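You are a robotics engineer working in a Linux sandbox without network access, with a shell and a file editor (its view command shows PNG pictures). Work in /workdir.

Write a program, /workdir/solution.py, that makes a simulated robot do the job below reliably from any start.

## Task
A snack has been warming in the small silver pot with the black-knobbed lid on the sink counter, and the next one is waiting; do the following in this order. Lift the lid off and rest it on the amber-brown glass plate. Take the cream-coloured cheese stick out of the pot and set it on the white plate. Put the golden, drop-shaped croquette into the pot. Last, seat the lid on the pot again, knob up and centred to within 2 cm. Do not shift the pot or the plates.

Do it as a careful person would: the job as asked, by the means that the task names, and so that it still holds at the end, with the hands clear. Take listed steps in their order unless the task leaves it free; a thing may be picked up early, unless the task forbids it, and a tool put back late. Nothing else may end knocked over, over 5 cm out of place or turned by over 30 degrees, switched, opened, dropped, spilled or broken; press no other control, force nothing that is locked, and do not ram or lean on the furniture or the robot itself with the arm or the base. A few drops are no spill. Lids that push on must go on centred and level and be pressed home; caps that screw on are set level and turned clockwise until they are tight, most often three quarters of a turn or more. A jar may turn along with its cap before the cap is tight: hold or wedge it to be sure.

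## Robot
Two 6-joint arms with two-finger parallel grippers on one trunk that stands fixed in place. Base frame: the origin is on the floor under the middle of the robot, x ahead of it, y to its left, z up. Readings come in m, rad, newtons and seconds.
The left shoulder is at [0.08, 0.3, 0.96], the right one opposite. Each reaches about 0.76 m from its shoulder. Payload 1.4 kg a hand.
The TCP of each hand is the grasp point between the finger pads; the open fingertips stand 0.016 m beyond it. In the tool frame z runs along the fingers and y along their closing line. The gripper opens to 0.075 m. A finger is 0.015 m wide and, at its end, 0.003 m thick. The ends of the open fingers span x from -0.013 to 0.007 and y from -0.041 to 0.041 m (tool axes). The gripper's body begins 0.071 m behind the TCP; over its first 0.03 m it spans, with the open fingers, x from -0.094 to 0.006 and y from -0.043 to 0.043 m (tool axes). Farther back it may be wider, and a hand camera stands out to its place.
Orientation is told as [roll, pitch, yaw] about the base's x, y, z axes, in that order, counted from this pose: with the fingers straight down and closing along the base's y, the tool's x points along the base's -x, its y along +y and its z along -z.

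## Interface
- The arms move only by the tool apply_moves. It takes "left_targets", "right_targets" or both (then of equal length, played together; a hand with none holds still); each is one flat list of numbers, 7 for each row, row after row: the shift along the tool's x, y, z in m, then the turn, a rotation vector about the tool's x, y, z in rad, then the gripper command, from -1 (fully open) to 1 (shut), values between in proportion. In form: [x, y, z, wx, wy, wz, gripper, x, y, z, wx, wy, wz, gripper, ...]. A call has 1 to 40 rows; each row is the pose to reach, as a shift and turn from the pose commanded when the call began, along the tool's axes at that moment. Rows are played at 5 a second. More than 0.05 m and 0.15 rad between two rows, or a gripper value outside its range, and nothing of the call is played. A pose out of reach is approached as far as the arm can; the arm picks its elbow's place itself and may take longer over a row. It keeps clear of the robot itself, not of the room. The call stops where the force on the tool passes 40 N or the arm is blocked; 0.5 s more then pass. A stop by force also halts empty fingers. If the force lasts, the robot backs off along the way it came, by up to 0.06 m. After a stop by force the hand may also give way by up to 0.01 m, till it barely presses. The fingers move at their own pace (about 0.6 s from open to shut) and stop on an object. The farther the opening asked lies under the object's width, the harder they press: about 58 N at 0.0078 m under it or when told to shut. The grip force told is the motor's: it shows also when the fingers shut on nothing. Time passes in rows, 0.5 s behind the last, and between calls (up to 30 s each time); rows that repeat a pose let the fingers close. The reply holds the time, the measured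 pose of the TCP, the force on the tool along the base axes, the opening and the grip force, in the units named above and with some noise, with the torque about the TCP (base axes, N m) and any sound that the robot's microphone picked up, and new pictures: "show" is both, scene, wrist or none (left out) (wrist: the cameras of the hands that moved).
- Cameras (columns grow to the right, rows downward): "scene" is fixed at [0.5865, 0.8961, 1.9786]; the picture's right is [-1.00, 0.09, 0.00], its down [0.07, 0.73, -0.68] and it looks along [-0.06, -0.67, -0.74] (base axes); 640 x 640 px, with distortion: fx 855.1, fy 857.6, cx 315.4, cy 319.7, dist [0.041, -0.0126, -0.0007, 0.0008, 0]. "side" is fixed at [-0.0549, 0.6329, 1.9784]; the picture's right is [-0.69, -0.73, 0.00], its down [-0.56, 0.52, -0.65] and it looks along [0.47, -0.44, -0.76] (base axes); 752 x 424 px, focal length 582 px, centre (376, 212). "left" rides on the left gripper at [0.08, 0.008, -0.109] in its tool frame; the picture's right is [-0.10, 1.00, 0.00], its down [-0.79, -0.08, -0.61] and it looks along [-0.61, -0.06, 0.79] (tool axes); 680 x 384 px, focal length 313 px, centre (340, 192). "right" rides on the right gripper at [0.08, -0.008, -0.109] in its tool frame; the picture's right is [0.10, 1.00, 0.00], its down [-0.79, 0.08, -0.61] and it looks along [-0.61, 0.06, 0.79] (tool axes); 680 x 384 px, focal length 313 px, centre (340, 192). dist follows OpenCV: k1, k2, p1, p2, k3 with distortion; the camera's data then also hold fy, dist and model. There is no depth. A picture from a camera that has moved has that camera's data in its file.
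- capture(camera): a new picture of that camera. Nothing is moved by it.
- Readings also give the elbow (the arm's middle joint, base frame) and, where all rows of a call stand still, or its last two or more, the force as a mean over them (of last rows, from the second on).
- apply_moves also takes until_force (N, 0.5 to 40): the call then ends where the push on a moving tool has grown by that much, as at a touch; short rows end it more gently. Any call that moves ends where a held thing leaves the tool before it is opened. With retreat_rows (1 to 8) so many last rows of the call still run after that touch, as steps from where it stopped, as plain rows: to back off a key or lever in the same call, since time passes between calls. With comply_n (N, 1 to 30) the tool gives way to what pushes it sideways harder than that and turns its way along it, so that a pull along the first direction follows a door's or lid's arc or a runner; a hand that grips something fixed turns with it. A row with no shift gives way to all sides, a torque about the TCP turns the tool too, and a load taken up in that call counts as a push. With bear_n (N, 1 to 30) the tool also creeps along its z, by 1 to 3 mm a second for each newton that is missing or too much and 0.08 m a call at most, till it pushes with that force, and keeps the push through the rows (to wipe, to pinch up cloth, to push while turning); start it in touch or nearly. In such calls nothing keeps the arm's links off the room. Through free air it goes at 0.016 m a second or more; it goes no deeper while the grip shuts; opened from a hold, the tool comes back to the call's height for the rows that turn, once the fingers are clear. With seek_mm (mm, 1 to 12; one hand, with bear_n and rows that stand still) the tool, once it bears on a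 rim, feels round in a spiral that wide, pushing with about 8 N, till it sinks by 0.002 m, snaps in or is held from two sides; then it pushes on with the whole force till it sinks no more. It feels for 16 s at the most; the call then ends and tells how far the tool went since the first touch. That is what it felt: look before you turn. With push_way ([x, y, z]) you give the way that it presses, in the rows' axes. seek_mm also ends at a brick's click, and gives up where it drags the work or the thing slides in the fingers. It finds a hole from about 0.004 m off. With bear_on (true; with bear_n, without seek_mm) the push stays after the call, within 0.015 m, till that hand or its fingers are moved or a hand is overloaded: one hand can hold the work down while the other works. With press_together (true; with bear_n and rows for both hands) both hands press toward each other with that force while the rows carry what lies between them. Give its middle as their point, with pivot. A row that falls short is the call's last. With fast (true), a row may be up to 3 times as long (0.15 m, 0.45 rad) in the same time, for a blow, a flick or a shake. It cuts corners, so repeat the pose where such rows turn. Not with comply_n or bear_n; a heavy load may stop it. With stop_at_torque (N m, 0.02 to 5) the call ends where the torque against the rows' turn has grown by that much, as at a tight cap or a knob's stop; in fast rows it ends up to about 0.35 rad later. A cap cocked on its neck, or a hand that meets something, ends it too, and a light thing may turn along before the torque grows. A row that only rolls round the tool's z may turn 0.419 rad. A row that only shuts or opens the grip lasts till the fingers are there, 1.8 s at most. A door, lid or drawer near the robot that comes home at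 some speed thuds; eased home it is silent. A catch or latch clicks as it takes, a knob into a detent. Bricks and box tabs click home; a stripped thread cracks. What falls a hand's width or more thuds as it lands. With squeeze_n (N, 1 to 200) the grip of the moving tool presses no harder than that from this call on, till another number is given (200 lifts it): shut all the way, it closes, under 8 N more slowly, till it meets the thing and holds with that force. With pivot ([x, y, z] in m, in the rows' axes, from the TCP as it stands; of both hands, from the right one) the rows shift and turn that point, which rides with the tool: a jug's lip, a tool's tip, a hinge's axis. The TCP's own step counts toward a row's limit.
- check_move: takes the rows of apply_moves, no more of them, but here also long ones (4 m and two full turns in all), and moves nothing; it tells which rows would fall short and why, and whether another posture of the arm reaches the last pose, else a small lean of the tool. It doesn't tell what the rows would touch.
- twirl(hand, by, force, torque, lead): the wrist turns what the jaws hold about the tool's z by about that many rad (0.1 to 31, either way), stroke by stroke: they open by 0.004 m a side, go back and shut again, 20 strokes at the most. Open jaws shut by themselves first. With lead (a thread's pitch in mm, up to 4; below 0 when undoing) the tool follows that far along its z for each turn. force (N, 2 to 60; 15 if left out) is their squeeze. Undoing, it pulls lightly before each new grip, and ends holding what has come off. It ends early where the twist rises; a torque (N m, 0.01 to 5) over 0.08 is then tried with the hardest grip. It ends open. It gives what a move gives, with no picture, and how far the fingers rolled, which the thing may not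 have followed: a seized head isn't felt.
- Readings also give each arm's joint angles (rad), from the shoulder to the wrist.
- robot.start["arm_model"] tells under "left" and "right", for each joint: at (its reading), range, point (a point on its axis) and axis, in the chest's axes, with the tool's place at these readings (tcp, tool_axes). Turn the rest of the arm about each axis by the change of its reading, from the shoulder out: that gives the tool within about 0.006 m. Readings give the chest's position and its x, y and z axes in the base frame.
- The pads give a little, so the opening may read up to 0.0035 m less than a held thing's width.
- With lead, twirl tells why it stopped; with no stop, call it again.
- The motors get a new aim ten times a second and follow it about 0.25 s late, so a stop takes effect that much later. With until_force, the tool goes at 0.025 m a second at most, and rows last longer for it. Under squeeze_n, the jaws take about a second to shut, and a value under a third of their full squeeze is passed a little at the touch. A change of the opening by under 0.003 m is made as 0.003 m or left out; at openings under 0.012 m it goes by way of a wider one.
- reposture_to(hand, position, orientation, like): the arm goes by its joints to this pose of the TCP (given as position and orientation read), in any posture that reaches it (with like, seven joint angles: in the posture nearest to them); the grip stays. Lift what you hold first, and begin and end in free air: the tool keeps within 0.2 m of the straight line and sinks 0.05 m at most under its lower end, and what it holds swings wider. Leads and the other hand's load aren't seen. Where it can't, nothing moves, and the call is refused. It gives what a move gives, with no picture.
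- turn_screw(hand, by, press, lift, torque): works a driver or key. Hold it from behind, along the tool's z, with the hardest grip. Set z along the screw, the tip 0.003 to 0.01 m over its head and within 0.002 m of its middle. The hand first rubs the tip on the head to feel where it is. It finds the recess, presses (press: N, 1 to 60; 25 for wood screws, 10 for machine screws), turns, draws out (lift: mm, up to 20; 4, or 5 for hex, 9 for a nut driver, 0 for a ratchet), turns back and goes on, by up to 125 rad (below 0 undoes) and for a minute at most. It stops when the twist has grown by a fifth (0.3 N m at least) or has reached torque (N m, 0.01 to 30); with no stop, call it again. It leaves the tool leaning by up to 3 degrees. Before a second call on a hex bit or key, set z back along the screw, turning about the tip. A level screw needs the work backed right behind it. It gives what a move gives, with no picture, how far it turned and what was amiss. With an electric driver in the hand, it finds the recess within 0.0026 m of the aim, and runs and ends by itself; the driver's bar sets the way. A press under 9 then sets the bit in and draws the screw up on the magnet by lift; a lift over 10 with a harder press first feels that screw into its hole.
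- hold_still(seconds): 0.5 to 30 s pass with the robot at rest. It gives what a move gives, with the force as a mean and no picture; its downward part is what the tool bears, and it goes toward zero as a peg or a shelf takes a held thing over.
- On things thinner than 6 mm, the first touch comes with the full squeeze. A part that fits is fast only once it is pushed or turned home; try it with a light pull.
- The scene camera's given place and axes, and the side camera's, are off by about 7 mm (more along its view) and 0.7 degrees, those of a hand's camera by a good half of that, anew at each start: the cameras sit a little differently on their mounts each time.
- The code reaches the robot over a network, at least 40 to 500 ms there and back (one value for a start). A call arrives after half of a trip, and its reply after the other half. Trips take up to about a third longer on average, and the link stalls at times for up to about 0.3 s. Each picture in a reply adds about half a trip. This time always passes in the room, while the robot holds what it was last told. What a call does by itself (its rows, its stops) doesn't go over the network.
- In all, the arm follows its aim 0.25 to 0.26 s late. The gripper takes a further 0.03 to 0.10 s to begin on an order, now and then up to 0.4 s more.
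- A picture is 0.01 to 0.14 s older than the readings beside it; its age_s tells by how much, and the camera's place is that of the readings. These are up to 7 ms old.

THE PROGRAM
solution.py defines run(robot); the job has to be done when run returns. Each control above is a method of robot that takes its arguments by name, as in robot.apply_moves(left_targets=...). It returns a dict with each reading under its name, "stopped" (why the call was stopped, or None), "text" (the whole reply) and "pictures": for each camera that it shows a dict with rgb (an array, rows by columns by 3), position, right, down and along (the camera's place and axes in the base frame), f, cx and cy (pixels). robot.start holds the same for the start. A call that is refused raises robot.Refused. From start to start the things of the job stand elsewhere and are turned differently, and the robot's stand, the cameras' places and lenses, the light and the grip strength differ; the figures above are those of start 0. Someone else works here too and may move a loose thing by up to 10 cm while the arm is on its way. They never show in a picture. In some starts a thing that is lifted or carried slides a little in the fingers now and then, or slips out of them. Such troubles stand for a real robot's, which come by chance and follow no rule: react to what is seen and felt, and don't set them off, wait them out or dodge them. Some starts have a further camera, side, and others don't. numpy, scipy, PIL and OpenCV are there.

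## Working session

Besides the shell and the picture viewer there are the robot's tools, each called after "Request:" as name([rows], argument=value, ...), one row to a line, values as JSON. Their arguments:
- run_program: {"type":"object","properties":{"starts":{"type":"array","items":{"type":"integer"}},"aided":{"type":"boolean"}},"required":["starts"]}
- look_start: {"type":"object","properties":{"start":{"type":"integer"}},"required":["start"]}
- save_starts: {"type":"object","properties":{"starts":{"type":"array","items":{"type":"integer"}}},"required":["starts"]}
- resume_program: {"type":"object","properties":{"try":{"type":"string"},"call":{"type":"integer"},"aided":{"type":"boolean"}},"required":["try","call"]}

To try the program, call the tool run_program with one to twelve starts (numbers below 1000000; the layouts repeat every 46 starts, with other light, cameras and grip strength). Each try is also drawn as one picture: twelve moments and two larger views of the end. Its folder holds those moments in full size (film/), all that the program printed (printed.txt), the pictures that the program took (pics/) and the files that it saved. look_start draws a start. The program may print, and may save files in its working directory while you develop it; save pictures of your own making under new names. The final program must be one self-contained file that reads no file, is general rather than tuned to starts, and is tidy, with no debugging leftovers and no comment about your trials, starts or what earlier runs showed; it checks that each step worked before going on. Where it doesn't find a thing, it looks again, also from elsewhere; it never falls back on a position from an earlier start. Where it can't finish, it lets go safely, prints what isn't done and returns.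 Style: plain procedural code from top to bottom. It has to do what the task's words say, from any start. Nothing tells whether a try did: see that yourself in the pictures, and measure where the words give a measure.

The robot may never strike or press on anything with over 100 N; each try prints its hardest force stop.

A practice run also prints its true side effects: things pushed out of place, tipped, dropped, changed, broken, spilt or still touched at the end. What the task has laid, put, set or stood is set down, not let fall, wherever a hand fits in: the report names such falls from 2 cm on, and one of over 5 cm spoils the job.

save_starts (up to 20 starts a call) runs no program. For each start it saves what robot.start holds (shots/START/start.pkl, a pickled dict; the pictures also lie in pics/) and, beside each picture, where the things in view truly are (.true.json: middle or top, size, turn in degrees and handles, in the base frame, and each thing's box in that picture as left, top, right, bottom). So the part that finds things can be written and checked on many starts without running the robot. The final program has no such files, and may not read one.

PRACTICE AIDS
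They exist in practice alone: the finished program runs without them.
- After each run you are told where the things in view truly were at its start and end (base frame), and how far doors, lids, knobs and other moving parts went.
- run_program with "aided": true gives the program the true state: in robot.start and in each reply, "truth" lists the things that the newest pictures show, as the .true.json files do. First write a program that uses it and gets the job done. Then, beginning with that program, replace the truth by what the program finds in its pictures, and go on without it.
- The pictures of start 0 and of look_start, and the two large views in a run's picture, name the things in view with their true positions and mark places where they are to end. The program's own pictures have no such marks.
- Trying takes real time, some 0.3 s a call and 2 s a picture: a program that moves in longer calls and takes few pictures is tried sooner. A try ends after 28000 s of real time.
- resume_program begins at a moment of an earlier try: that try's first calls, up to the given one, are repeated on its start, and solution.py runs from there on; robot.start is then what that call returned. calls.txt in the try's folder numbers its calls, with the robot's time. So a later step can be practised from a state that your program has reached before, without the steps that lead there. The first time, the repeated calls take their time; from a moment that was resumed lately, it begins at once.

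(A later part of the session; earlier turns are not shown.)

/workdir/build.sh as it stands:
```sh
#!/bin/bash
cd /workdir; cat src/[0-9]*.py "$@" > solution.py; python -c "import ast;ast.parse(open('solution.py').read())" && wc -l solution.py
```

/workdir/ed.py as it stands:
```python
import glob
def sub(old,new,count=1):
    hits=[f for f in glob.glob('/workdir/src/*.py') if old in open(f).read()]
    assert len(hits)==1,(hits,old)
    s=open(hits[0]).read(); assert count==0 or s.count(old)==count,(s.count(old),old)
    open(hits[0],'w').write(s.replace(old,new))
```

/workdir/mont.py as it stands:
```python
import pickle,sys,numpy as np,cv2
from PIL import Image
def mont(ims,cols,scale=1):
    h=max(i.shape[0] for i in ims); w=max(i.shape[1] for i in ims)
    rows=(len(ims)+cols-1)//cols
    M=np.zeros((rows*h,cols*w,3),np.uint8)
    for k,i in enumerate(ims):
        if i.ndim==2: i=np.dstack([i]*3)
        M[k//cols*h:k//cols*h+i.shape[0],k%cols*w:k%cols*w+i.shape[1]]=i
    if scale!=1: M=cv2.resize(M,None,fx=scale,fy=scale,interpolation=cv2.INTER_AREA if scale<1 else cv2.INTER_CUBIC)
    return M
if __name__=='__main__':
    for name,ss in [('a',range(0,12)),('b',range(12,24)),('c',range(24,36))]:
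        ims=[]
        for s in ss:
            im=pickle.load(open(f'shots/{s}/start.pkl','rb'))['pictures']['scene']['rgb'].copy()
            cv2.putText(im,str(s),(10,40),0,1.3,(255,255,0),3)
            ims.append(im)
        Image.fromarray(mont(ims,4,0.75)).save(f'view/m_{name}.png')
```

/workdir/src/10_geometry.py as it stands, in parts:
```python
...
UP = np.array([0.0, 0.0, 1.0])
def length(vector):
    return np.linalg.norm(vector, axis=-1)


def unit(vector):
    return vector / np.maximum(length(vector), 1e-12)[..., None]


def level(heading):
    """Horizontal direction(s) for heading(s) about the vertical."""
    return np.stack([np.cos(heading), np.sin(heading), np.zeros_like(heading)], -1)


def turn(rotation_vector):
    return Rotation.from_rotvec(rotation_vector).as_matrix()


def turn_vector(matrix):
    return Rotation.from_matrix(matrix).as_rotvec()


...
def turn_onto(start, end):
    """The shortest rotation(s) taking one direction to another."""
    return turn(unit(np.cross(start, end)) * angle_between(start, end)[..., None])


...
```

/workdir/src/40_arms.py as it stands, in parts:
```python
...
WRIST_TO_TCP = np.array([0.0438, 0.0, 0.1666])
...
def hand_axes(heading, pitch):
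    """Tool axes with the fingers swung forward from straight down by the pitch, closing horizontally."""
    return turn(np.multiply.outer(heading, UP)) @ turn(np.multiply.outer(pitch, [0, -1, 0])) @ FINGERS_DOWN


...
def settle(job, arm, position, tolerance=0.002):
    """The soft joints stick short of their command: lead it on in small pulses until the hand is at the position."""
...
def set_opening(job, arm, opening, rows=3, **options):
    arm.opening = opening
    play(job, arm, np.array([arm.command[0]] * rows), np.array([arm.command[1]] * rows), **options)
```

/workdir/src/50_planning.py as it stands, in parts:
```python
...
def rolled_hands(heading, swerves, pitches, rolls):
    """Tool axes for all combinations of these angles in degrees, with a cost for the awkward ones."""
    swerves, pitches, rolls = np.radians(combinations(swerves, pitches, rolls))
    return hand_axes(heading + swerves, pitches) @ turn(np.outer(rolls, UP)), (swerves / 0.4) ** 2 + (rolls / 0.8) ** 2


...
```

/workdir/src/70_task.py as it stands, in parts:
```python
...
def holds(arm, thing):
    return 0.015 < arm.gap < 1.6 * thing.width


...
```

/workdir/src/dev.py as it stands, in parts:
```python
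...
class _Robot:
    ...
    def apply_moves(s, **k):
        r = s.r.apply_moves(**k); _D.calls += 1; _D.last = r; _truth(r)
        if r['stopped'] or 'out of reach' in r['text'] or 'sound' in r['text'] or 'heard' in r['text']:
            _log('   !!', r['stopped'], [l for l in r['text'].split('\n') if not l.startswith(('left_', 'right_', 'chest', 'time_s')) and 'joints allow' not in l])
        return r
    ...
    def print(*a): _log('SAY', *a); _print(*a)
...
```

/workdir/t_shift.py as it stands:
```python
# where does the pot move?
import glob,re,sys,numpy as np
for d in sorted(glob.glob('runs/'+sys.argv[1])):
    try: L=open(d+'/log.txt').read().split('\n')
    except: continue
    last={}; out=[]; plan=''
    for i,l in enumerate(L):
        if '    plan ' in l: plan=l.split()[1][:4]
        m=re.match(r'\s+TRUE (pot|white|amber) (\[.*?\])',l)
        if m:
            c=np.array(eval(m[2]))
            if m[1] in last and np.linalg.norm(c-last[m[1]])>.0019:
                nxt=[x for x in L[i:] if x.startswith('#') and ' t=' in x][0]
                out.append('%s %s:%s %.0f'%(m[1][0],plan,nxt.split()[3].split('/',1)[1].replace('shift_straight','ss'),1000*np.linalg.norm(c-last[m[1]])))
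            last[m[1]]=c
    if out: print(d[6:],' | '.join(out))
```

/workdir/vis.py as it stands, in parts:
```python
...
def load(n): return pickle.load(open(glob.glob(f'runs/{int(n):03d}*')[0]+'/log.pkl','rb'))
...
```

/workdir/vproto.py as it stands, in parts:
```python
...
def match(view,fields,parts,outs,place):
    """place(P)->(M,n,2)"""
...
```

View /workdir/view/a.png

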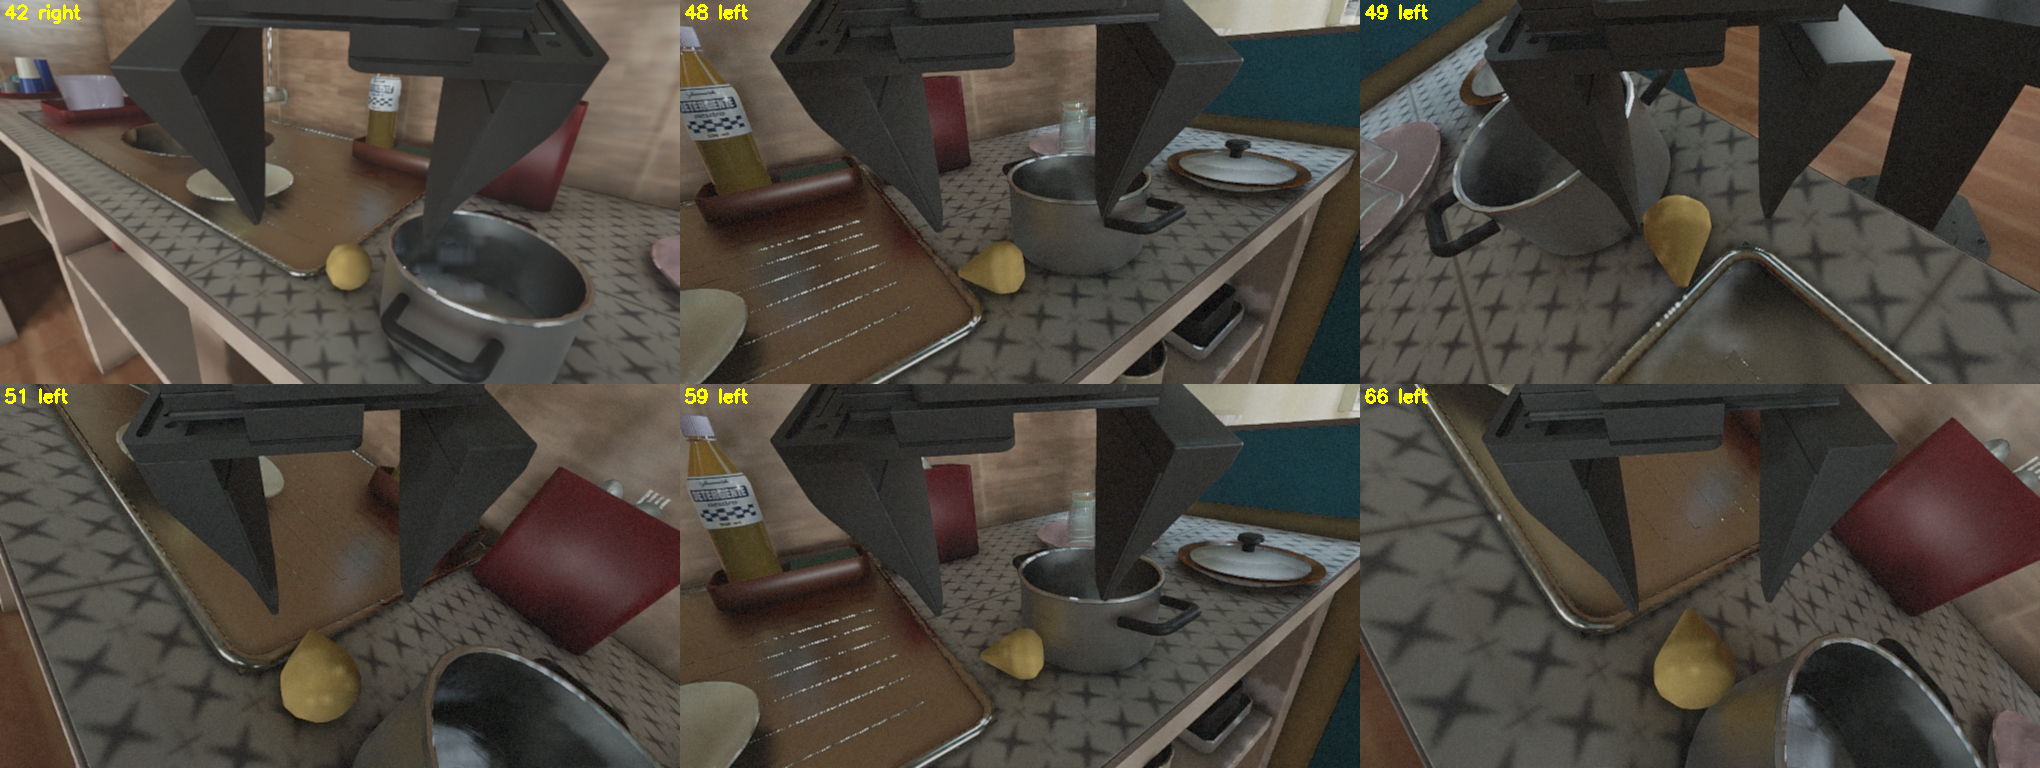

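```bash
cd /workdir && cat lib.py; sed -n 1,71p src/10_geometry.py; grep -n "def new_view" -A16 src/30_vision.py; grep twist runs/031_start196/log.txt | sort | uniq -c | sort -k3,3 | head -30
```

```text
import glob as _g
for _f in sorted(_g.glob('/workdir/src/[0-9]*.py')): exec(compile(open(_f).read(),_f,'exec'))
import pickle,glob,time,sys
from PIL import Image
from mont import mont
np.set_printoptions(linewidth=200,precision=3,suppress=True)
def gam(im,g=0.6): return (255*(im/255.)**g).astype(np.uint8)
def crop(rgb,view,parts,fits,centre,rad,size=260,text='',flip=False):
    mid=project(view,centre); s=rad/length(centre-view.origin)*view.focal[0]; z=size/2/s
    M=np.array([[z,0,size/2-z*mid[0]],[0,z,size/2-z*mid[1]]]); g=gam(rgb); g[view.free<.5,2]=130
    im=cv2.warpAffine(g,M,(size,size),flags=cv2.INTER_CUBIC)
    for f,c in zip(fits,[(0,255,0),(255,0,0),(0,200,255)]):
        for p,P,N in outlines(view,parts,f.centre,f.axes):
            for u in project(view,f.centre+P): cv2.circle(im,tuple(int(np.clip(round(x),-999,9999)) for x in M@[*u,1]),1,c,-1)
    if flip: im=im[::-1,::-1].copy()
    for i,t in enumerate(text.split('\n')): cv2.putText(im,t,(2,14+15*i),0,.45,(0,0,0),3); cv2.putText(im,t,(2,14+15*i),0,.45,(255,255,0),1)
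    return im
def show(ims,cols,name='a'): Image.fromarray(mont(ims,cols)).save(f'/workdir/view/{name}.png')
"""Swap the snacks in the small pot.

The lid goes onto the amber plate, the cheese stick onto the white plate, the croquette into the pot and
the lid back onto the pot. Each thing is found by fitting the outline of its shape to the edges in a picture.
The fixed cameras tell roughly where a thing is; the camera of the working hand measures it just before it is
handled and checks the result afterwards. A step that has not worked is tried again from what is seen then.

Lengths are in metres, except in the tables of shapes, which are in millimetres.
"""
from types import SimpleNamespace as Record

import cv2
import numpy as np
from scipy.spatial.transform import Rotation, Slerp

# ---------------------------------------------------------------------------------------------- geometry

UP = np.array([0.0, 0.0, 1.0])


def length(vector):
    return np.linalg.norm(vector, axis=-1)


def unit(vector):
    return vector / np.maximum(length(vector), 1e-12)[..., None]


def level(heading):
    """Horizontal direction(s) for heading(s) about the vertical."""
    return np.stack([np.cos(heading), np.sin(heading), np.zeros_like(heading)], -1)


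def turn(rotation_vector):
    return Rotation.from_rotvec(rotation_vector).as_matrix()


def turn_vector(matrix):
    return Rotation.from_matrix(matrix).as_rotvec()


def angle_between(first, second):
    return np.arctan2(length(np.cross(first, second)), np.sum(first * second, -1))


def turn_onto(start, end):
    """The shortest rotation(s) taking one direction to another."""
    return turn(unit(np.cross(start, end)) * angle_between(start, end)[..., None])


def frame_on(axis):
    """A rotation whose z is the given axis."""
    x = unit(np.cross([0, 1, 0] if abs(axis[1]) < 0.9 else [1, 0, 0], axis))
    return np.column_stack([x, np.cross(axis, x), axis])


def combinations(*ranges):
    return [grid.ravel() for grid in np.meshgrid(*ranges, indexing="ij")]


def stances(tilt, step=360, span=360):
    """Ways to rest with this tilt, a step of heading apart over a span, all in degrees."""
    return [turn(heading * UP) @ turn([0, np.radians(tilt), 0]) for heading in np.radians(np.arange(0, span, step))]


def revolve(profile, count=48):
    """Rings of points for a profile of (radius, height) pairs in millimetres."""
    circle = level(np.linspace(0, 2 * np.pi, count, endpoint=False))
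    return np.concatenate([radius * circle + height * UP for radius, height in profile]) / 1000


7:def new_view(picture):
8-    """A picture with its camera; `free` is zero where something is known to stand in the way."""
9-    rgb = cv2.GaussianBlur(np.float32(picture["rgb"]), (0, 0), 0.7) + 6
10-    image = np.log(rgb) @ CHANNELS
11-    image[..., 0] -= np.percentile(image[..., 0], 70)
12-    image[..., 1:] -= np.percentile(image[image[..., 0] > -0.3, 1:], 25, axis=0)
13-    return Record(rgb=rgb, image=image, free=np.ones(rgb.shape[:2], np.float32),
14-                  origin=np.array(picture["position"], float),
15-                  axes=Rotation.from_matrix([picture["right"], picture["down"], picture["along"]]).as_matrix(),
16-                  focal=np.array([picture["f"], picture.get("fy", picture["f"])]),
17-                  middle=np.array([picture["cx"], picture["cy"]]) - 0.5,
18-                  distortion=picture.get("dist"))
19-
20-
21-def project(view, points):
22-    local = (points - view.origin) @ view.axes.T
23-    depth = np.maximum(local[..., 2], 0.01)
      1     twist left [-0.6 -1.   0.7]
      1     twist left [-2.8 -1.1 -2.7]
      1     twist left [-2.9 -1.  -2.3]
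      1     twist left [-3.1 -0.8 -2.5]
      1     twist left [-3.2 -0.8 -2.4]
      2     twist left [-3.4 -0.8 -2.5]
      2     twist left [-3.5 -0.7 -2.5]
      5     twist left [-3.4 -0.7 -2.5]
     10     twist left [-3.5 -0.7 -2.6]
      1     twist right [ 0.3  0.9 -0.3]
      1     twist right [-1.6  1.2 -4.1]
      1     twist right [-1.7  1.  -4.1]
      1     twist right [-1.7  1.2 -4.1]
      1     twist right [-1.8  0.8 -4. ]
      1     twist right [-1.9  0.6 -3.8]
      2     twist right [-1.7  1.1 -4.1]
```

```bash
cd /workdir && cat > t_roll.py <<'EOF'
from lib import *
out=[]
for f in sorted(glob.glob('runs/0[1-3]*/log.pkl')):
    if int(f[5:8])<16: continue
    try: D=pickle.load(open(f,'rb')); D['finds']
    except Exception as e: continue
    last={}
    for x in D['finds']:
        p=D['pics'][x['pic']]; a=p['arm']; n=x['name']
        if not a or n not in ('lid','croquette','stick','pot','white','amber') or x['found'].score<.5 or n not in p['truth']: continue
        pic=p['pic']; A=Rotation.from_matrix([pic['right'],pic['down'],pic['along']]).as_matrix()
        axes=A.T@a['lens_axes']; pos=np.array(pic['position'])-axes@a['lens_origin']
        T=axes@turn(a['twist']); P=pos+(axes-T)@np.array([.066,0,-.11])
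        if np.abs(T@a['lens_axes'].T-x['cam_axes'].T).max()>1e-3: continue
        rec=dict(run=f[5:-8],n=n,pos=pos,axes=axes,twist=a['twist'],base=a['base'],local=(x['found'].centre-P)@T,truth=np.array(p['truth'][n]['centre']),who=x['who'],pic=x['pic'],cam=(x['origin']-P)@T,score=x['found'].score)
        k=(n,a['side'])
        if 'sight' in x['who']:
            if not(k in last and last[k]['pic']==rec['pic'] and last[k]['score']>rec['score']): last[k]=rec
        elif ('remeasure' in x['who'] or 'check_load' in x['who']) and k in last and length(last[k]['truth']-rec['truth'])<.002: out.append((last[k],rec))
pickle.dump(out,open('roll.pkl','wb')); print(len(out))
EOF
OMP_NUM_THREADS=1 python t_roll.py
cat > t_roll2.py <<'EOF'
from lib import *
out=pickle.load(open('roll.pkl','rb'))
def frame(r):
    wrist=r['pos']-r['axes']@WRIST_TO_TCP; d=wrist-r['base']; h=np.arctan2(d[1],d[0]); f=r['axes'][:,2]
    return wrist,hand_axes(h,np.arctan2(f@level(h),-f[2]))
def old(r,w):
    T=r['axes']@turn(w); return r['pos']+(r['axes']-T)@np.array([.066,0,-.11])+T@r['local']
def new(r,w):
    wrist,F=frame(r); pv=wrist+F@(WRIST_TO_TCP+np.array([.066,0,-.11]))
    return pv+turn(F@w)@(r['pos']+r['axes']@r['local']-pv)
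def new2(r,w):
    wrist,F=frame(r); F=turn_onto(F[:,2],r['axes'][:,2])@F; pv=wrist+F@(WRIST_TO_TCP+np.array([.066,0,-.11]))
    return pv+turn(F@w)@(r['pos']+r['axes']@r['local']-pv)
rows=[]
for a,b in out:
    wrist,F=frame(b); v=np.degrees(turn_vector(F.T@b['axes']))
    d=[1000*(m(b,b['twist'])-m(a,b['twist'])) for m in (old,new,new2)]
    if min(map(length,d))>30: continue
    rows.append((b['n'],'load' in b['who'],abs(v[2]),abs(v[0]),d,b['run'],b['pic']))
for n,ld in (('lid',0),('croquette',0),('stick',0),('pot',0),('pot',1),('white',1),('amber',1)):
  for lo,hi in ((0,10),(10,20),(20,40),(40,180)):
    s=[r for r in rows if r[0]==n and r[1]==ld and lo<=np.hypot(r[2],r[3])<hi]
    if s: print(n,ld,lo,hi,len(s),[np.sqrt(np.mean([r[4][i]**2 for r in s],0)).round(1) for i in range(3)])
EOF
python t_roll2.py
```

```text
665
lid 0 0 10 166 [array([1.6, 2.1, 2.1]), array([1.6, 2.1, 2.1]), array([1.6, 2. , 2.1])]
lid 0 10 20 61 [array([2.1, 2.7, 1.6]), array([1.7, 2.3, 1.7]), array([1.6, 2.2, 1.5])]
lid 0 20 40 1 [array([1.2, 0.1, 0.3]), array([1. , 1.7, 0.2]), array([0.9, 1.7, 0.3])]
croquette 0 0 10 96 [array([1.4, 1.9, 2. ]), array([1.4, 1.9, 2.1]), array([1.4, 1.9, 2. ])]
croquette 0 10 20 3 [array([6.2, 4.3, 3.5]), array([4. , 1.9, 3.1]), array([4. , 1.9, 3.4])]
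croquette 0 20 40 4 [array([2.2, 3.6, 1.4]), array([2.3, 1.2, 0.9]), array([2. , 1. , 1.4])]
croquette 0 40 180 9 [array([10.9, 11.5,  5.7]), array([6.4, 4.3, 1.6]), array([3.7, 4.3, 3.1])]
stick 0 0 10 5 [array([1.6, 0.7, 1.7]), array([1.5, 0.9, 2.1]), array([1.4, 0.9, 1.7])]
stick 0 10 20 10 [array([1.6, 2.8, 1.5]), array([1.5, 2.5, 1.7]), array([1.3, 2.6, 1.2])]
stick 0 20 40 49 [array([2.6, 3.6, 1.7]), array([2.2, 2.6, 2.4]), array([1.3, 2.1, 1.9])]
stick 0 40 180 9 [array([2.8, 5.9, 1.8]), array([2.2, 5.2, 3.4]), array([0.9, 1.8, 1.1])]
pot 0 0 10 4 [array([4. , 1.2, 1.3]), array([3.7, 0.7, 0.9]), array([3.4, 0.8, 1.2])]
pot 0 10 20 17 [array([2.8, 3.5, 2.3]), array([2.6, 3.3, 3.5]), array([2.3, 3.6, 2.3])]
pot 0 20 40 69 [array([2.6, 4.1, 2.5]), array([2.8, 3.6, 3.1]), array([1.5, 3.6, 2.1])]
pot 0 40 180 9 [array([5.6, 7.3, 5. ]), array([4.8, 5.7, 3.9]), array([2.3, 2.3, 4.5])]
pot 1 0 10 86 [array([3. , 3.2, 2.1]), array([2.9, 3.2, 2.1]), array([3. , 3.1, 2.1])]
pot 1 10 20 1 [array([3.4, 3.8, 1.7]), array([4.1, 3.4, 1.1]), array([3.5, 3.3, 2. ])]
white 1 0 10 60 [array([2. , 2. , 1.9]), array([2. , 2. , 1.9]), array([1.9, 1.9, 1.8])]
white 1 20 40 1 [array([1.5, 2.5, 4.4]), array([1. , 1.4, 0.7]), array([0.9, 1.4, 0.9])]
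white 1 40 180 2 [array([5.4, 7.5, 6.3]), array([2.1, 1.7, 1. ]), array([1.4, 1.5, 0.4])]
amber 1 0 10 1 [array([2.3, 2.5, 1.5]), array([2.4, 2.8, 1.6]), array([2.4, 2.8, 1.5])]
```

```bash
cd /workdir && cat > t_grip.py <<'EOF'
import re,glob,numpy as np,sys
R={'cheese':[],'croquette':[]}
for f in sorted(glob.glob('runs/0*/log.txt')):
    if int(f[5:8])<int(sys.argv[1]): continue
    L=open(f).read().split('\n'); cur=None
    for i,l in enumerate(L):
        if '    plan ' in l: what=l.split()[1]
        m=re.match(r'#\d+ t=(\d+) (\w) (\S+) .* gap (\S+) (\S+)$',l)
        if not m: continue
        if 'pick/set_opening' in l and what in R: cur=dict(run=f[5:-8]+m[2],F=[float(m[5])],G=[float(m[4])],slip=0); R[what].append(cur)
        elif cur and ('let_go' in l or 'still_holds' in l): cur=None
        elif cur:
            if 'left the tool' in L[i-1]: cur['slip']=1; cur=None
            else: cur['F'].append(float(m[5])); cur['G'].append(float(m[4]))
for k,v in R.items():
    print(k,len(v),'first F pct',np.percentile([c['F'][0] for c in v],[0,5,25,50,75,95,100]))
    for c in sorted(v,key=lambda c:c['F'][0]):
        if c['slip'] or c['F'][0]<1.7: print('  ',c['run'],c['slip'],c['F'][:4],c['G'][:4])
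EOF
python t_grip.py 19
```

```text
cheese 81 first F pct [ 0.   1.9  2.5  3.3  4.4  6.  41.5]
   019_start60l 0 [0.0] [0.0]
   019_start60l 0 [0.1] [0.0003]
   019_start60l 0 [0.2] [0.0]
   030_start185l 0 [1.4, 2.2, 2.4, 1.8] [0.0288, 0.0288, 0.0288, 0.0288]
   019_start79l 1 [3.3] [0.0403]
   019_start79l 1 [4.3, 4.9, 4.3, 4.4] [0.0352, 0.0352, 0.0352, 0.0352]
croquette 72 first F pct [0.9   1.7   3.225 4.9   5.8   6.845 7.2  ]
   031_start196r 1 [0.9, 0.9] [0.0431, 0.0431]
   031_start196l 1 [1.0, 2.8] [0.0454, 0.019]
   030_start186r 0 [1.3, 1.4, 0.9, 1.3] [0.0432, 0.0432, 0.0432, 0.0432]
   031_start196l 1 [2.6, 2.5, 1.9] [0.0421, 0.0421, 0.0419]
   031_start196l 1 [3.6] [0.0337]
   031_start196l 1 [4.7] [0.0298]
   030_start194r 1 [4.8, 8.1] [0.0418, 0.0407]
```

```bash
cd /workdir && cat > solution.py <<'EOF'
def run(robot):
    print(robot.start['right_finger_gap'], robot.start['right_gripper_force'])
    for s in (2, 3, 4, 4, 5):
        r = robot.apply_moves(right_targets=[0,0,0,0,0,0,1]*4, squeeze_n=s)
        print(s, r['right_finger_gap'], r['right_gripper_force'], r['stopped'], r['time_s'])
EOF
```

```text
(no output)
```

Request:
resume_program(try="031_start196", call=83, aided=true)

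```text
start 196: the program ran to its end; ended at 184 s after 5 calls; force stops 0; side effects: coxinha is still touched; picture: runs/032_start196/film.png
truly, at the start (base frame, m): small pot lid middle [0.578, -0.067, 1.022], turned -88.0 degrees; side plate middle [0.562, -0.368, 0.932], turned -76.0 degrees; curd cheese stick middle [0.577, -0.044, 0.961], turned -88.0 degrees; side plate middle [0.612, 0.304, 0.934], turned -10.0 degrees; chicken croquette middle [0.491, 0.085, 0.948], turned -171.0 degrees; small pot middle [0.578, -0.064, 0.958], turned 2.0 degrees; steel beaker middle [0.625, -0.237, 0.604], turned -88.0 degrees
truly, at the end (base frame, m): small pot lid middle [0.56, -0.368, 0.955], turned -112.0 degrees; side plate middle [0.562, -0.368, 0.932], turned -76.0 degrees; curd cheese stick middle [0.606, 0.302, 0.964], turned -90.0 degrees; side plate middle [0.612, 0.304, 0.934], turned -10.0 degrees; chicken croquette middle [0.501, 0.033, 0.948], turned -166.0 degrees; small pot middle [0.578, -0.064, 0.958], turned 2.0 degrees; flat lid middle [0.686, -0.014, 0.652], turned -88.0 degrees; drinking glass middle [0.796, -0.262, 0.97], turned -88.0 degrees; big pot middle [0.686, -0.014, 0.588], turned -8.0 degrees; cutlery holder middle [0.935, -0.004, 1.002], turned -88.0 degrees
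0.0431 0.9
2 0.0431 1.5 None 176.3
3 0.0416 6.7 None 178.5
4 0.0416 7.2 None 180.2
4 0.0416 6.5 None 181.9
5 0.0416 6.7 None 183.7
```

```bash
cd /workdir && cp -r src /tmp/src_v2 && grep -n "twisted\|TWIST_PIVOT" src/*.py | cut -c1-170 && cat > e1.py <<'EOF'
from ed import sub
sub("""# The hand truly stands turned against its readings by a small twist about this point of the tool.
TWIST_PIVOT = np.array([0.066, 0.0, -0.11])
""","""# The hand truly stands turned against its readings by a small twist about this point of the wrist.
TWIST_PIVOT = np.array([0.11, 0.0, 0.057])
""")
sub("""def twisted(position, axes, twist):
    turned = axes @ turn(twist)
    return position + (axes - turned) @ TWIST_PIVOT, turned


def true_pose(arm):
    return twisted(*arm.reading, arm.twist)
""","""def twist_frame(arm, position, axes):
    \"\"\"The pivot and the axes of the twist. They go with the wrist, but not with the hand's roll.\"\"\"
    wrist, fingers = position - axes @ WRIST_TO_TCP, axes[..., 2]
    across = unit(np.cross(np.cross(UP, wrist - arm.base), fingers))
    frame = np.stack([across, np.cross(fingers, across), fingers], -1)
    return wrist + frame @ TWIST_PIVOT, frame


def twisted(arm, position, axes, sense=1):
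    \"\"\"The true pose(s) for pose(s) as read; with a sense of -1, the other way round.\"\"\"
    pivot, frame = twist_frame(arm, position, axes)
    rotation = frame @ turn(sense * arm.twist) @ frame.swapaxes(-1, -2)
    return pivot + np.einsum("...ij,...j", rotation, position - pivot), rotation @ axes


def true_pose(arm):
    return twisted(arm, *arm.reading)
""")
sub("twisted(positions, axes, -arm.twist)","twisted(arm, positions, axes, -1)")
sub("twisted(np.array(positions), np.array(axes), -arm.twist)","twisted(arm, np.array(positions), np.array(axes), -1)")
sub("twisted(*arm.goal, arm.twist)","twisted(arm, *arm.goal)",2)
sub("""    position, axes = true_pose(arm)
    pivot = position + axes @ TWIST_PIVOT
""","""    pivot, axes = twist_frame(arm, *arm.reading)
""")
sub("""    arm.gap = reply[arm.side + "_finger_gap"]
""","""    arm.gap, arm.grip_force = reply[arm.side + "_finger_gap"], reply[arm.side + "_gripper_force"]
""")
sub("""    settle(job, arm, position)
    thing.handled""","""    if length(arm.reading[0] - arm.goal[0]) > 0.02:
        raise RuntimeError(f"the hand met something on its way to the {thing.name}")
    settle(job, arm, position)
    thing.handled""")
sub("""    if not holds(arm, thing):
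        raise RuntimeError(f"the fingers did not close""","""    if arm.grip_force < 1.5:
        set_opening(job, arm, 0.0, 4, squeeze_n=thing.squeeze + 1)
    if not holds(arm, thing):
        raise RuntimeError(f"the fingers did not close""")
sub("""    set_opening(job, arm, 0.0, 6)
    return holds""","""    if holds(arm, arm.load.thing):
        set_opening(job, arm, 0.0, 6)
    return holds""")
EOF
python e1.py && ./build.sh src/dev.py && cat > z.py <<'EOF'
from lib import *
a=Record(base=np.array([.06,.3,.96]),twist=np.radians([-3.5,4,-2.5]))
ax,_=rolled_hands(-.4,[-30,0,30],[20,60],[-90,0,90]); p=np.tile([.6,.05,.97],(len(ax),1))
q,b=twisted(a,*twisted(a,p,ax,-1)); print((1000*length(q-p)).round(1), np.degrees(length(turn_vector(b.swapaxes(1,2)@ax))).round(2))
print(twisted(a,p[0],ax[0])[0],twisted(a,p,ax)[0][0])
EOF
python z.py; cat mkdrop.py
```

```text
src/40_arms.py:13:TWIST_PIVOT = np.array([0.066, 0.0, -0.11])
src/40_arms.py:23:def twisted(position, axes, twist):
src/40_arms.py:25:    return position + (axes - turned) @ TWIST_PIVOT, turned
src/40_arms.py:29:    return twisted(*arm.reading, arm.twist)
src/40_arms.py:54:    positions, axes = twisted(positions, axes, -arm.twist)
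src/40_arms.py:105:    positions, axes = twisted(np.array(positions), np.array(axes), -arm.twist)
src/50_planning.py:216:    start, start_axes = twisted(*arm.goal, arm.twist)
src/50_planning.py:238:    line = np.linspace(twisted(*arm.goal, arm.twist)[0], position, 7)[1:]
src/60_looking.py:37:    pivot = position + axes @ TWIST_PIVOT
1470 solution.py
[0.4 0.4 0.5 0.  0.1 0.1 0.6 0.6 0.6 0.5 0.6 0.7 0.7 0.7 0.7 1.1 1.1 1.2] [0.15 0.16 0.16 0.01 0.02 0.05 0.21 0.22 0.22 0.2  0.23 0.25 0.26 0.27 0.28 0.4  0.42 0.45]
[0.599 0.06  0.959] [0.599 0.06  0.959]
import sys,numpy as np
from kin import truth
# usage: mkdrop.py layout:step:fraction ...   step 0..3
tab=[]
for a in sys.argv[1:]:
    s,step,fr=a.split(':'); T=truth(int(s)); c=lambda n:np.array(T[n]['centre'][:2])
    tab.append(([round(float(np.linalg.norm(c('pot')-c(n))),3) for n in ('croq','amber','white')],int(step),float(fr)))
open('src/devdrop.py','w').write(open('src/dev.py').read()+'''
_TAB = %r
_do_step, _play2 = do_step, play
_D.step, _D.drop = -1, None
def do_step(*a):
    if _D.step < 0:
        c = lambda n: np.array(_D.truth[n]['centre'][:2])
        key = [length(c('pot') - c(n)) for n in ('croquette', 'amber', 'white')]
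        _D.drop = next((t[1:] for t in _TAB if abs(np.subtract(t[0], key)).max() < .003), None)
    _D.step += 1
    return _do_step(*a)
def play(job, arm, positions, axes, **o):
    if _D.drop and _D.drop[0] == _D.step and arm.load and length(positions[-1] - positions[0]) > .08:
        k = int(_D.drop[1] * len(positions)); _D.drop = None
        origin, frame = arm.command
        rows = np.column_stack([(positions - origin) @ frame, turn_vector(frame.T @ axes), np.ones(len(positions))])[:k + 2]
        rows[k:, 6] = -0.7
        r = job.robot.apply_moves(**{arm.side + '_targets': rows.ravel().tolist()})
        r = job.robot.apply_moves(**{arm.side + '_targets': [0, 0, 0, 0, 0, 0, 1] * 3}); take_readings(arm, r)
        arm.command = arm.goal = positions[len(rows) - 1], axes[len(rows) - 1]
        raise RuntimeError('test drop')
    _play2(job, arm, positions, axes, **o)
'''%tab)
```

```bash
cd /workdir && sed -i 's/length(positions\[-1\] - positions\[0\]) > .08:/length((positions[-1] - positions[0])[:2 + (_D.drop[1] < 0)]) > .08:/; s/k = int(_D.drop\[1\] \* len/k = int(abs(_D.drop[1]) * len/' mkdrop.py && python mkdrop.py 2:2:0.4 8:2:0.35 18:2:0.4 21:2:0.35 6:2:0.45 7:1:0.3 9:1:0.2 4:1:-0.6 1:1:-0.8 && ./build.sh src/devdrop.py && mv src/devdrop.py /tmp/
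```

```text
1492 solution.py
```

Request:
run_program(starts=[196,186,192,202,205,190,191,193,188,185], aided=true)

```text
start 196: the program ran to its end; ended at 316 s after 146 calls; force stops 0; side effects: none; picture: runs/033_start196/film.png
truly, at the start (base frame, m): small pot lid middle [0.578, -0.067, 1.022], turned -88.0 degrees; side plate middle [0.562, -0.368, 0.932], turned -76.0 degrees; curd cheese stick middle [0.577, -0.044, 0.961], turned -88.0 degrees; side plate middle [0.612, 0.304, 0.934], turned -10.0 degrees; chicken croquette middle [0.491, 0.085, 0.948], turned -171.0 degrees; small pot middle [0.578, -0.064, 0.958], turned 2.0 degrees; steel beaker middle [0.625, -0.237, 0.604], turned -88.0 degrees
truly, at the end (base frame, m): small pot lid middle [0.577, -0.064, 1.013], turned -80.0 degrees; side plate middle [0.562, -0.368, 0.932], turned -76.0 degrees; curd cheese stick middle [0.604, 0.302, 0.964], turned -90.0 degrees; side plate middle [0.612, 0.304, 0.934], turned -10.0 degrees; chicken croquette middle [0.602, -0.074, 0.94], turned 174.0 degrees; small pot middle [0.579, -0.064, 0.958], turned 3.0 degrees
Setback: the croquette is not where it was expected.
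Done.

start 186: the program ran to its end; ended at 282 s after 174 calls; force stops 0; side effects: none; picture: runs/033_start186/film.png
truly, at the start (base frame, m): small pot lid middle [0.57, -0.045, 1.022], turned -92.0 degrees; side plate middle [0.532, -0.326, 0.932], turned -111.0 degrees; curd cheese stick middle [0.571, -0.022, 0.961], turned -92.0 degrees; side plate middle [0.677, 0.221, 0.934], turned -32.0 degrees; chicken croquette middle [0.481, 0.116, 0.948], turned 43.0 degrees; small pot middle [0.57, -0.042, 0.958], turned -2.0 degrees; steel beaker middle [0.604, -0.218, 0.604], turned -92.0 degrees
truly, at the end (base frame, m): small pot lid middle [0.57, -0.042, 1.013], turned -82.0 degrees; side plate middle [0.532, -0.326, 0.932], turned -111.0 degrees; curd cheese stick middle [0.672, 0.226, 0.964], turned -98.0 degrees; side plate middle [0.677, 0.221, 0.934], turned -32.0 degrees; chicken croquette middle [0.576, -0.041, 0.951], turned 51.0 degrees; small pot middle [0.571, -0.042, 0.958], turned -2.0 degrees
Setback: test drop.
The lid has to be taken once more to get to its place.
Done.

start 192: the program ran to its end; ended at 279 s after 153 calls; force stops 0; side effects: none; picture: runs/033_start192/film.png
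truly, at the start (base frame, m): small pot lid middle [0.543, -0.04, 1.022], turned -89.0 degrees; side plate middle [0.511, -0.23, 0.932], turned -10.0 degrees; curd cheese stick middle [0.542, -0.016, 0.961], turned -89.0 degrees; side plate middle [0.641, 0.171, 0.934], turned 11.0 degrees; chicken croquette middle [0.485, 0.078, 0.948], turned 8.0 degrees; small pot middle [0.543, -0.037, 0.958], turned 1.0 degrees; steel beaker middle [0.586, -0.211, 0.604], turned -89.0 degrees; enamel pot middle [0.586, -0.216, 0.56], turned -84.0 degrees
truly, at the end (base frame, m): small pot lid middle [0.542, -0.038, 1.013], turned -81.0 degrees; side plate middle [0.511, -0.23, 0.932], turned -10.0 degrees; curd cheese stick middle [0.64, 0.171, 0.964], turned -103.0 degrees; side plate middle [0.641, 0.171, 0.934], turned 11.0 degrees; chicken croquette middle [0.549, -0.066, 0.94], turned 6.0 degrees; small pot middle [0.544, -0.037, 0.958], turned 2.0 degrees
Setback: test drop.
Done.

start 202: the program ran to its end; ended at 256 s after 153 calls; force stops 0; side effects: none; picture: runs/033_start202/film.png
truly, at the start (base frame, m): small pot lid middle [0.49, -0.042, 1.022], turned -94.0 degrees; side plate middle [0.447, -0.298, 0.932], turned 86.0 degrees; curd cheese stick middle [0.491, -0.018, 0.961], turned -94.0 degrees; side plate middle [0.636, 0.255, 0.934], turned 150.0 degrees; chicken croquette middle [0.41, 0.077, 0.948], turned -20.0 degrees; small pot middle [0.49, -0.039, 0.958], turned -4.0 degrees; drinking glass middle [0.677, -0.376, 0.97], turned -94.0 degrees
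truly, at the end (base frame, m): small pot lid middle [0.491, -0.038, 1.013], turned -86.0 degrees; side plate middle [0.447, -0.298, 0.932], turned 86.0 degrees; curd cheese stick middle [0.619, 0.245, 0.964], turned -94.0 degrees; side plate middle [0.636, 0.255, 0.934], turned 150.0 degrees; chicken croquette middle [0.512, -0.024, 0.944], turned -47.0 degrees; small pot middle [0.491, -0.039, 0.958], turned -3.0 degrees; drinking glass middle [0.677, -0.376, 0.97], turned -94.0 degrees; drinking glass middle [0.685, -0.26, 0.97], turned -94.0 degrees
Setback: test drop.
Done.

start 205: the program ran to its end; ended at 375 s after 178 calls; force stops 0; side effects: none; picture: runs/033_start205/film.png
truly, at the start (base frame, m): small pot lid middle [0.557, -0.084, 1.022], turned -93.0 degrees; side plate middle [0.501, -0.323, 0.932], turned -100.0 degrees; curd cheese stick middle [0.558, -0.061, 0.961], turned -93.0 degrees; side plate middle [0.642, 0.175, 0.934], turned 19.0 degrees; chicken croquette middle [0.486, 0.062, 0.948], turned 172.0 degrees; small pot middle [0.557, -0.081, 0.958], turned -3.0 degrees; steel beaker middle [0.587, -0.258, 0.604], turned -93.0 degrees; enamel pot middle [0.587, -0.263, 0.56], turned -88.0 degrees
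truly, at the end (base frame, m): small pot lid middle [0.556, -0.082, 1.013], turned -87.0 degrees; side plate middle [0.501, -0.323, 0.932], turned -100.0 degrees; curd cheese stick middle [0.64, 0.179, 0.964], turned -103.0 degrees; side plate middle [0.642, 0.175, 0.934], turned 19.0 degrees; chicken croquette middle [0.568, -0.076, 0.94], turned 143.0 degrees; small pot middle [0.558, -0.082, 0.958], turned -2.0 degrees
Setback: test drop.
The croquette has to be taken once more to get to its place.
Done.

start 190: the program ran to its end; ended at 310 s after 155 calls; force stops 0; side effects: none; picture: runs/033_start190/film.png
truly, at the start (base frame, m): small pot lid middle [0.604, -0.005, 1.022], turned -89.0 degrees; side plate middle [0.584, -0.238, 0.932], turned 88.0 degrees; curd cheese stick middle [0.604, 0.018, 0.961], turned -89.0 degrees; side plate middle [0.637, 0.357, 0.934], turned -154.0 degrees; chicken croquette middle [0.524, 0.138, 0.948], turned -59.0 degrees; small pot middle [0.604, -0.002, 0.958], turned 1.0 degrees; steel beaker middle [0.645, -0.177, 0.604], turned -89.0 degrees; drinking glass middle [0.817, -0.323, 0.97], turned -89.0 degrees; enamel pot middle [0.646, -0.182, 0.56], turned -84.0 degrees; drinking glass middle [0.816, -0.207, 0.97], turned -89.0 degrees; glass tray middle [0.836, -0.265, 0.93], turned -89.0 degrees
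truly, at the end (base frame, m): small pot lid middle [0.604, -0.003, 1.013], turned -77.0 degrees; side plate middle [0.584, -0.238, 0.932], turned 88.0 degrees; curd cheese stick middle [0.629, 0.357, 0.964], turned -84.0 degrees; side plate middle [0.637, 0.357, 0.934], turned -154.0 degrees; chicken croquette middle [0.646, -0.015, 0.952], turned -86.0 degrees; small pot middle [0.606, -0.002, 0.958], turned 3.0 degrees
Setback: test drop.
Done.

start 191: the program ran to its end; ended at 449 s after 135 calls; force stops 0; side effects: cheese stick was dropped, not set down; curd cheese stick was let fall 13 cm into its place; picture: runs/033_start191/film.png
truly, at the start (base frame, m): small pot lid middle [0.586, -0.082, 1.022], turned -93.0 degrees; side plate middle [0.531, -0.271, 0.932], turned -9.0 degrees; curd cheese stick middle [0.587, -0.058, 0.961], turned -93.0 degrees; side plate middle [0.679, 0.132, 0.934], turned 133.0 degrees; chicken croquette middle [0.505, 0.153, 0.948], turned -176.0 degrees; small pot middle [0.586, -0.078, 0.958], turned -3.0 degrees; steel beaker middle [0.616, -0.255, 0.604], turned -93.0 degrees
truly, at the end (base frame, m): small pot lid middle [0.529, -0.269, 0.955], turned -106.0 degrees; side plate middle [0.531, -0.271, 0.932], turned -9.0 degrees; curd cheese stick middle [0.571, -0.086, 0.94], turned 121.0 degrees; side plate middle [0.679, 0.132, 0.934], turned 133.0 degrees; chicken croquette middle [0.505, 0.153, 0.948], turned -176.0 degrees; small pot middle [0.586, -0.078, 0.958], turned -3.0 degrees
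Setback: test drop.
Setback: the cheese stick is not where it was expected.
Setback: the cheese stick is not where it was expected.
Setback: the cheese stick is not where it was expected.
Setback: the cheese stick is nowhere to be seen.
Setback: the cheese stick is not where it was expected.
s))
                ~~~~^^^^^^^^^^^^^^^^^^^^^^^^^^^^^^^^^^^^^^^^^^^^^^^^^^^^^^^^^^^^^^^^^^^^^^^
  File "solution.py", line 949, in seek
    return find(view, thing.parts, near, spread, ways, thing.slack)
  File "solution.py", line 1444, in find
    if _time.process_time() > 240: raise SystemError('CPU guard')
                                   ^^^^^^^^^^^^^^^^^^^^^^^^^^^^^^
SystemError: CPU guard

start 193: the program ran to its end; ended at 343 s after 173 calls; force stops 0; side effects: none; picture: runs/033_start193/film.png
truly, at the start (base frame, m): small pot lid middle [0.572, -0.042, 1.022], turned -87.0 degrees; side plate middle [0.565, -0.281, 0.932], turned 94.0 degrees; curd cheese stick middle [0.57, -0.018, 0.961], turned -87.0 degrees; side plate middle [0.648, 0.274, 0.934], turned 71.0 degrees; chicken croquette middle [0.479, 0.218, 0.948], turned 169.0 degrees; small pot middle [0.571, -0.039, 0.958], turned 3.0 degrees; steel beaker middle [0.62, -0.211, 0.604], turned -87.0 degrees
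truly, at the end (base frame, m): small pot lid middle [0.573, -0.04, 1.013], turned -80.0 degrees; side plate middle [0.565, -0.281, 0.932], turned 94.0 degrees; curd cheese stick middle [0.644, 0.274, 0.964], turned -2.0 degrees; side plate middle [0.648, 0.274, 0.934], turned 71.0 degrees; chicken croquette middle [0.604, -0.057, 0.952], turned 146.0 degrees; small pot middle [0.574, -0.039, 0.958], turned 4.0 degrees
Setback: test drop.
The cheese stick has to be taken once more to get to its place.
Done.

start 188: the program ran to its end; ended at 289 s after 148 calls; force stops 0; side effects: none; picture: runs/033_start188/film.png
truly, at the start (base frame, m): small pot lid middle [0.554, -0.012, 1.022], turned -86.0 degrees; side plate middle [0.542, -0.273, 0.932], turned 122.0 degrees; curd cheese stick middle [0.552, 0.011, 0.961], turned -86.0 degrees; side plate middle [0.653, 0.26, 0.934], turned 100.0 degrees; chicken croquette middle [0.443, 0.172, 0.948], turned 117.0 degrees; small pot middle [0.553, -0.009, 0.958], turned 4.0 degrees; steel beaker middle [0.606, -0.181, 0.604], turned -86.0 degrees
truly, at the end (base frame, m): small pot lid middle [0.553, -0.01, 1.013], turned -67.0 degrees; side plate middle [0.542, -0.273, 0.932], turned 122.0 degrees; curd cheese stick middle [0.648, 0.26, 0.964], turned -93.0 degrees; side plate middle [0.653, 0.26, 0.934], turned 100.0 degrees; chicken croquette middle [0.58, -0.021, 0.952], turned 104.0 degrees; small pot middle [0.554, -0.009, 0.958], turned 4.0 degrees
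Setback: test drop.
Done.

start 185: the program ran to its end; ended at 461 s after 182 calls; force stops 0; side effects: cheese stick was dropped, not set down; curd cheese stick was let fall 8 cm into its place; picture: runs/033_start185/film.png
truly, at the start (base frame, m): small pot lid middle [0.582, -0.037, 1.022], turned -89.0 degrees; side plate middle [0.542, -0.275, 0.932], turned 177.0 degrees; curd cheese stick middle [0.581, -0.013, 0.961], turned -89.0 degrees; side plate middle [0.695, 0.309, 0.934], turned -57.0 degrees; chicken croquette middle [0.489, 0.148, 0.948], turned 137.0 degrees; small pot middle [0.581, -0.033, 0.958], turned 1.0 degrees; steel beaker middle [0.624, -0.208, 0.604], turned -89.0 degrees
truly, at the end (base frame, m): small pot lid middle [0.539, -0.276, 0.955], turned -100.0 degrees; side plate middle [0.542, -0.275, 0.932], turned 177.0 degrees; curd cheese stick middle [0.585, -0.054, 0.94], turned 100.0 degrees; side plate middle [0.695, 0.309, 0.934], turned -57.0 degrees; chicken croquette middle [0.489, 0.148, 0.948], turned 137.0 degrees; small pot middle [0.581, -0.034, 0.958], turned 1.0 degrees
Setback: test drop.
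Setback: no way to take the cheese stick to the white plate.
Setback: no way to take the cheese stick to the counter.
Setback: no way to take the cheese stick to the white plate.
Setback: no way to take the cheese stick to the white plate.
Setback: no way to take the cheese stick to the white plate.
Setback: no way to take the cheese stick to the white plate.
Setback: no way to take the cheese stick to the white plate.
Not done: the cheese stick to the white plate.
Not done: the croquette to the pot.
Not done: the lid to the pot.
```

```bash
cd /workdir; R=$(ls runs | tail -1 | cut -c1-3); python summ.py "$R*"; python t_shift.py "$R*"
```

```text
033_start185  lid 246 t1|stick 379 t90|croq 204 t  0 z0.948|shift  1  0  0 set 8 again 0 ['END cpu 130 t 461.2'] 
033_start186  lid  1 t0|stick  7 t 0|croq  5 t 50 z0.951|shift  1  0  0 set 1 again 1 ['END cpu 49 t 281.9'] 
033_start188  lid  1 t0|stick  5 t 0|croq 29 t  0 z0.952|shift  1  0  0 set 1 again 0 ['END cpu 40 t 289.0'] 
033_start190  lid  2 t0|stick  8 t 0|croq 42 t 47 z0.952|shift  2  0  0 set 1 again 0 ['END cpu 49 t 310.2'] 
033_start191  lid 199 t1|stick 243 t90|croq 245 t  0 z0.948|shift  0  0  0 set 6 again 0 [] 
033_start192  lid  2 t0|stick  1 t 0|croq 29 t119 z0.940|shift  1  0  0 set 1 again 0 ['END cpu 50 t 278.6'] 
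033_start193  lid  1 t0|stick  4 t 0|croq 35 t  0 z0.952|shift  3  0  0 set 1 again 1 ['END cpu 57 t 342.8'] 
033_start196  lid  2 t0|stick  8 t 0|croq 25 t119 z0.940|shift  1  0  0 set 1 again 0 ['END cpu 55 t 315.7'] 
033_start202  lid  1 t0|stick 20 t 0|croq 26 t 97 z0.944|shift  1  0  0 set 1 again 0 ['END cpu 44 t 255.5'] 
033_start205  lid  2 t0|stick  4 t 0|croq 12 t119 z0.940|shift  1  0  0 set 1 again 1 ['END cpu 89 t 375.0'] 
33_start190 p lid:place/rub_home 2
```

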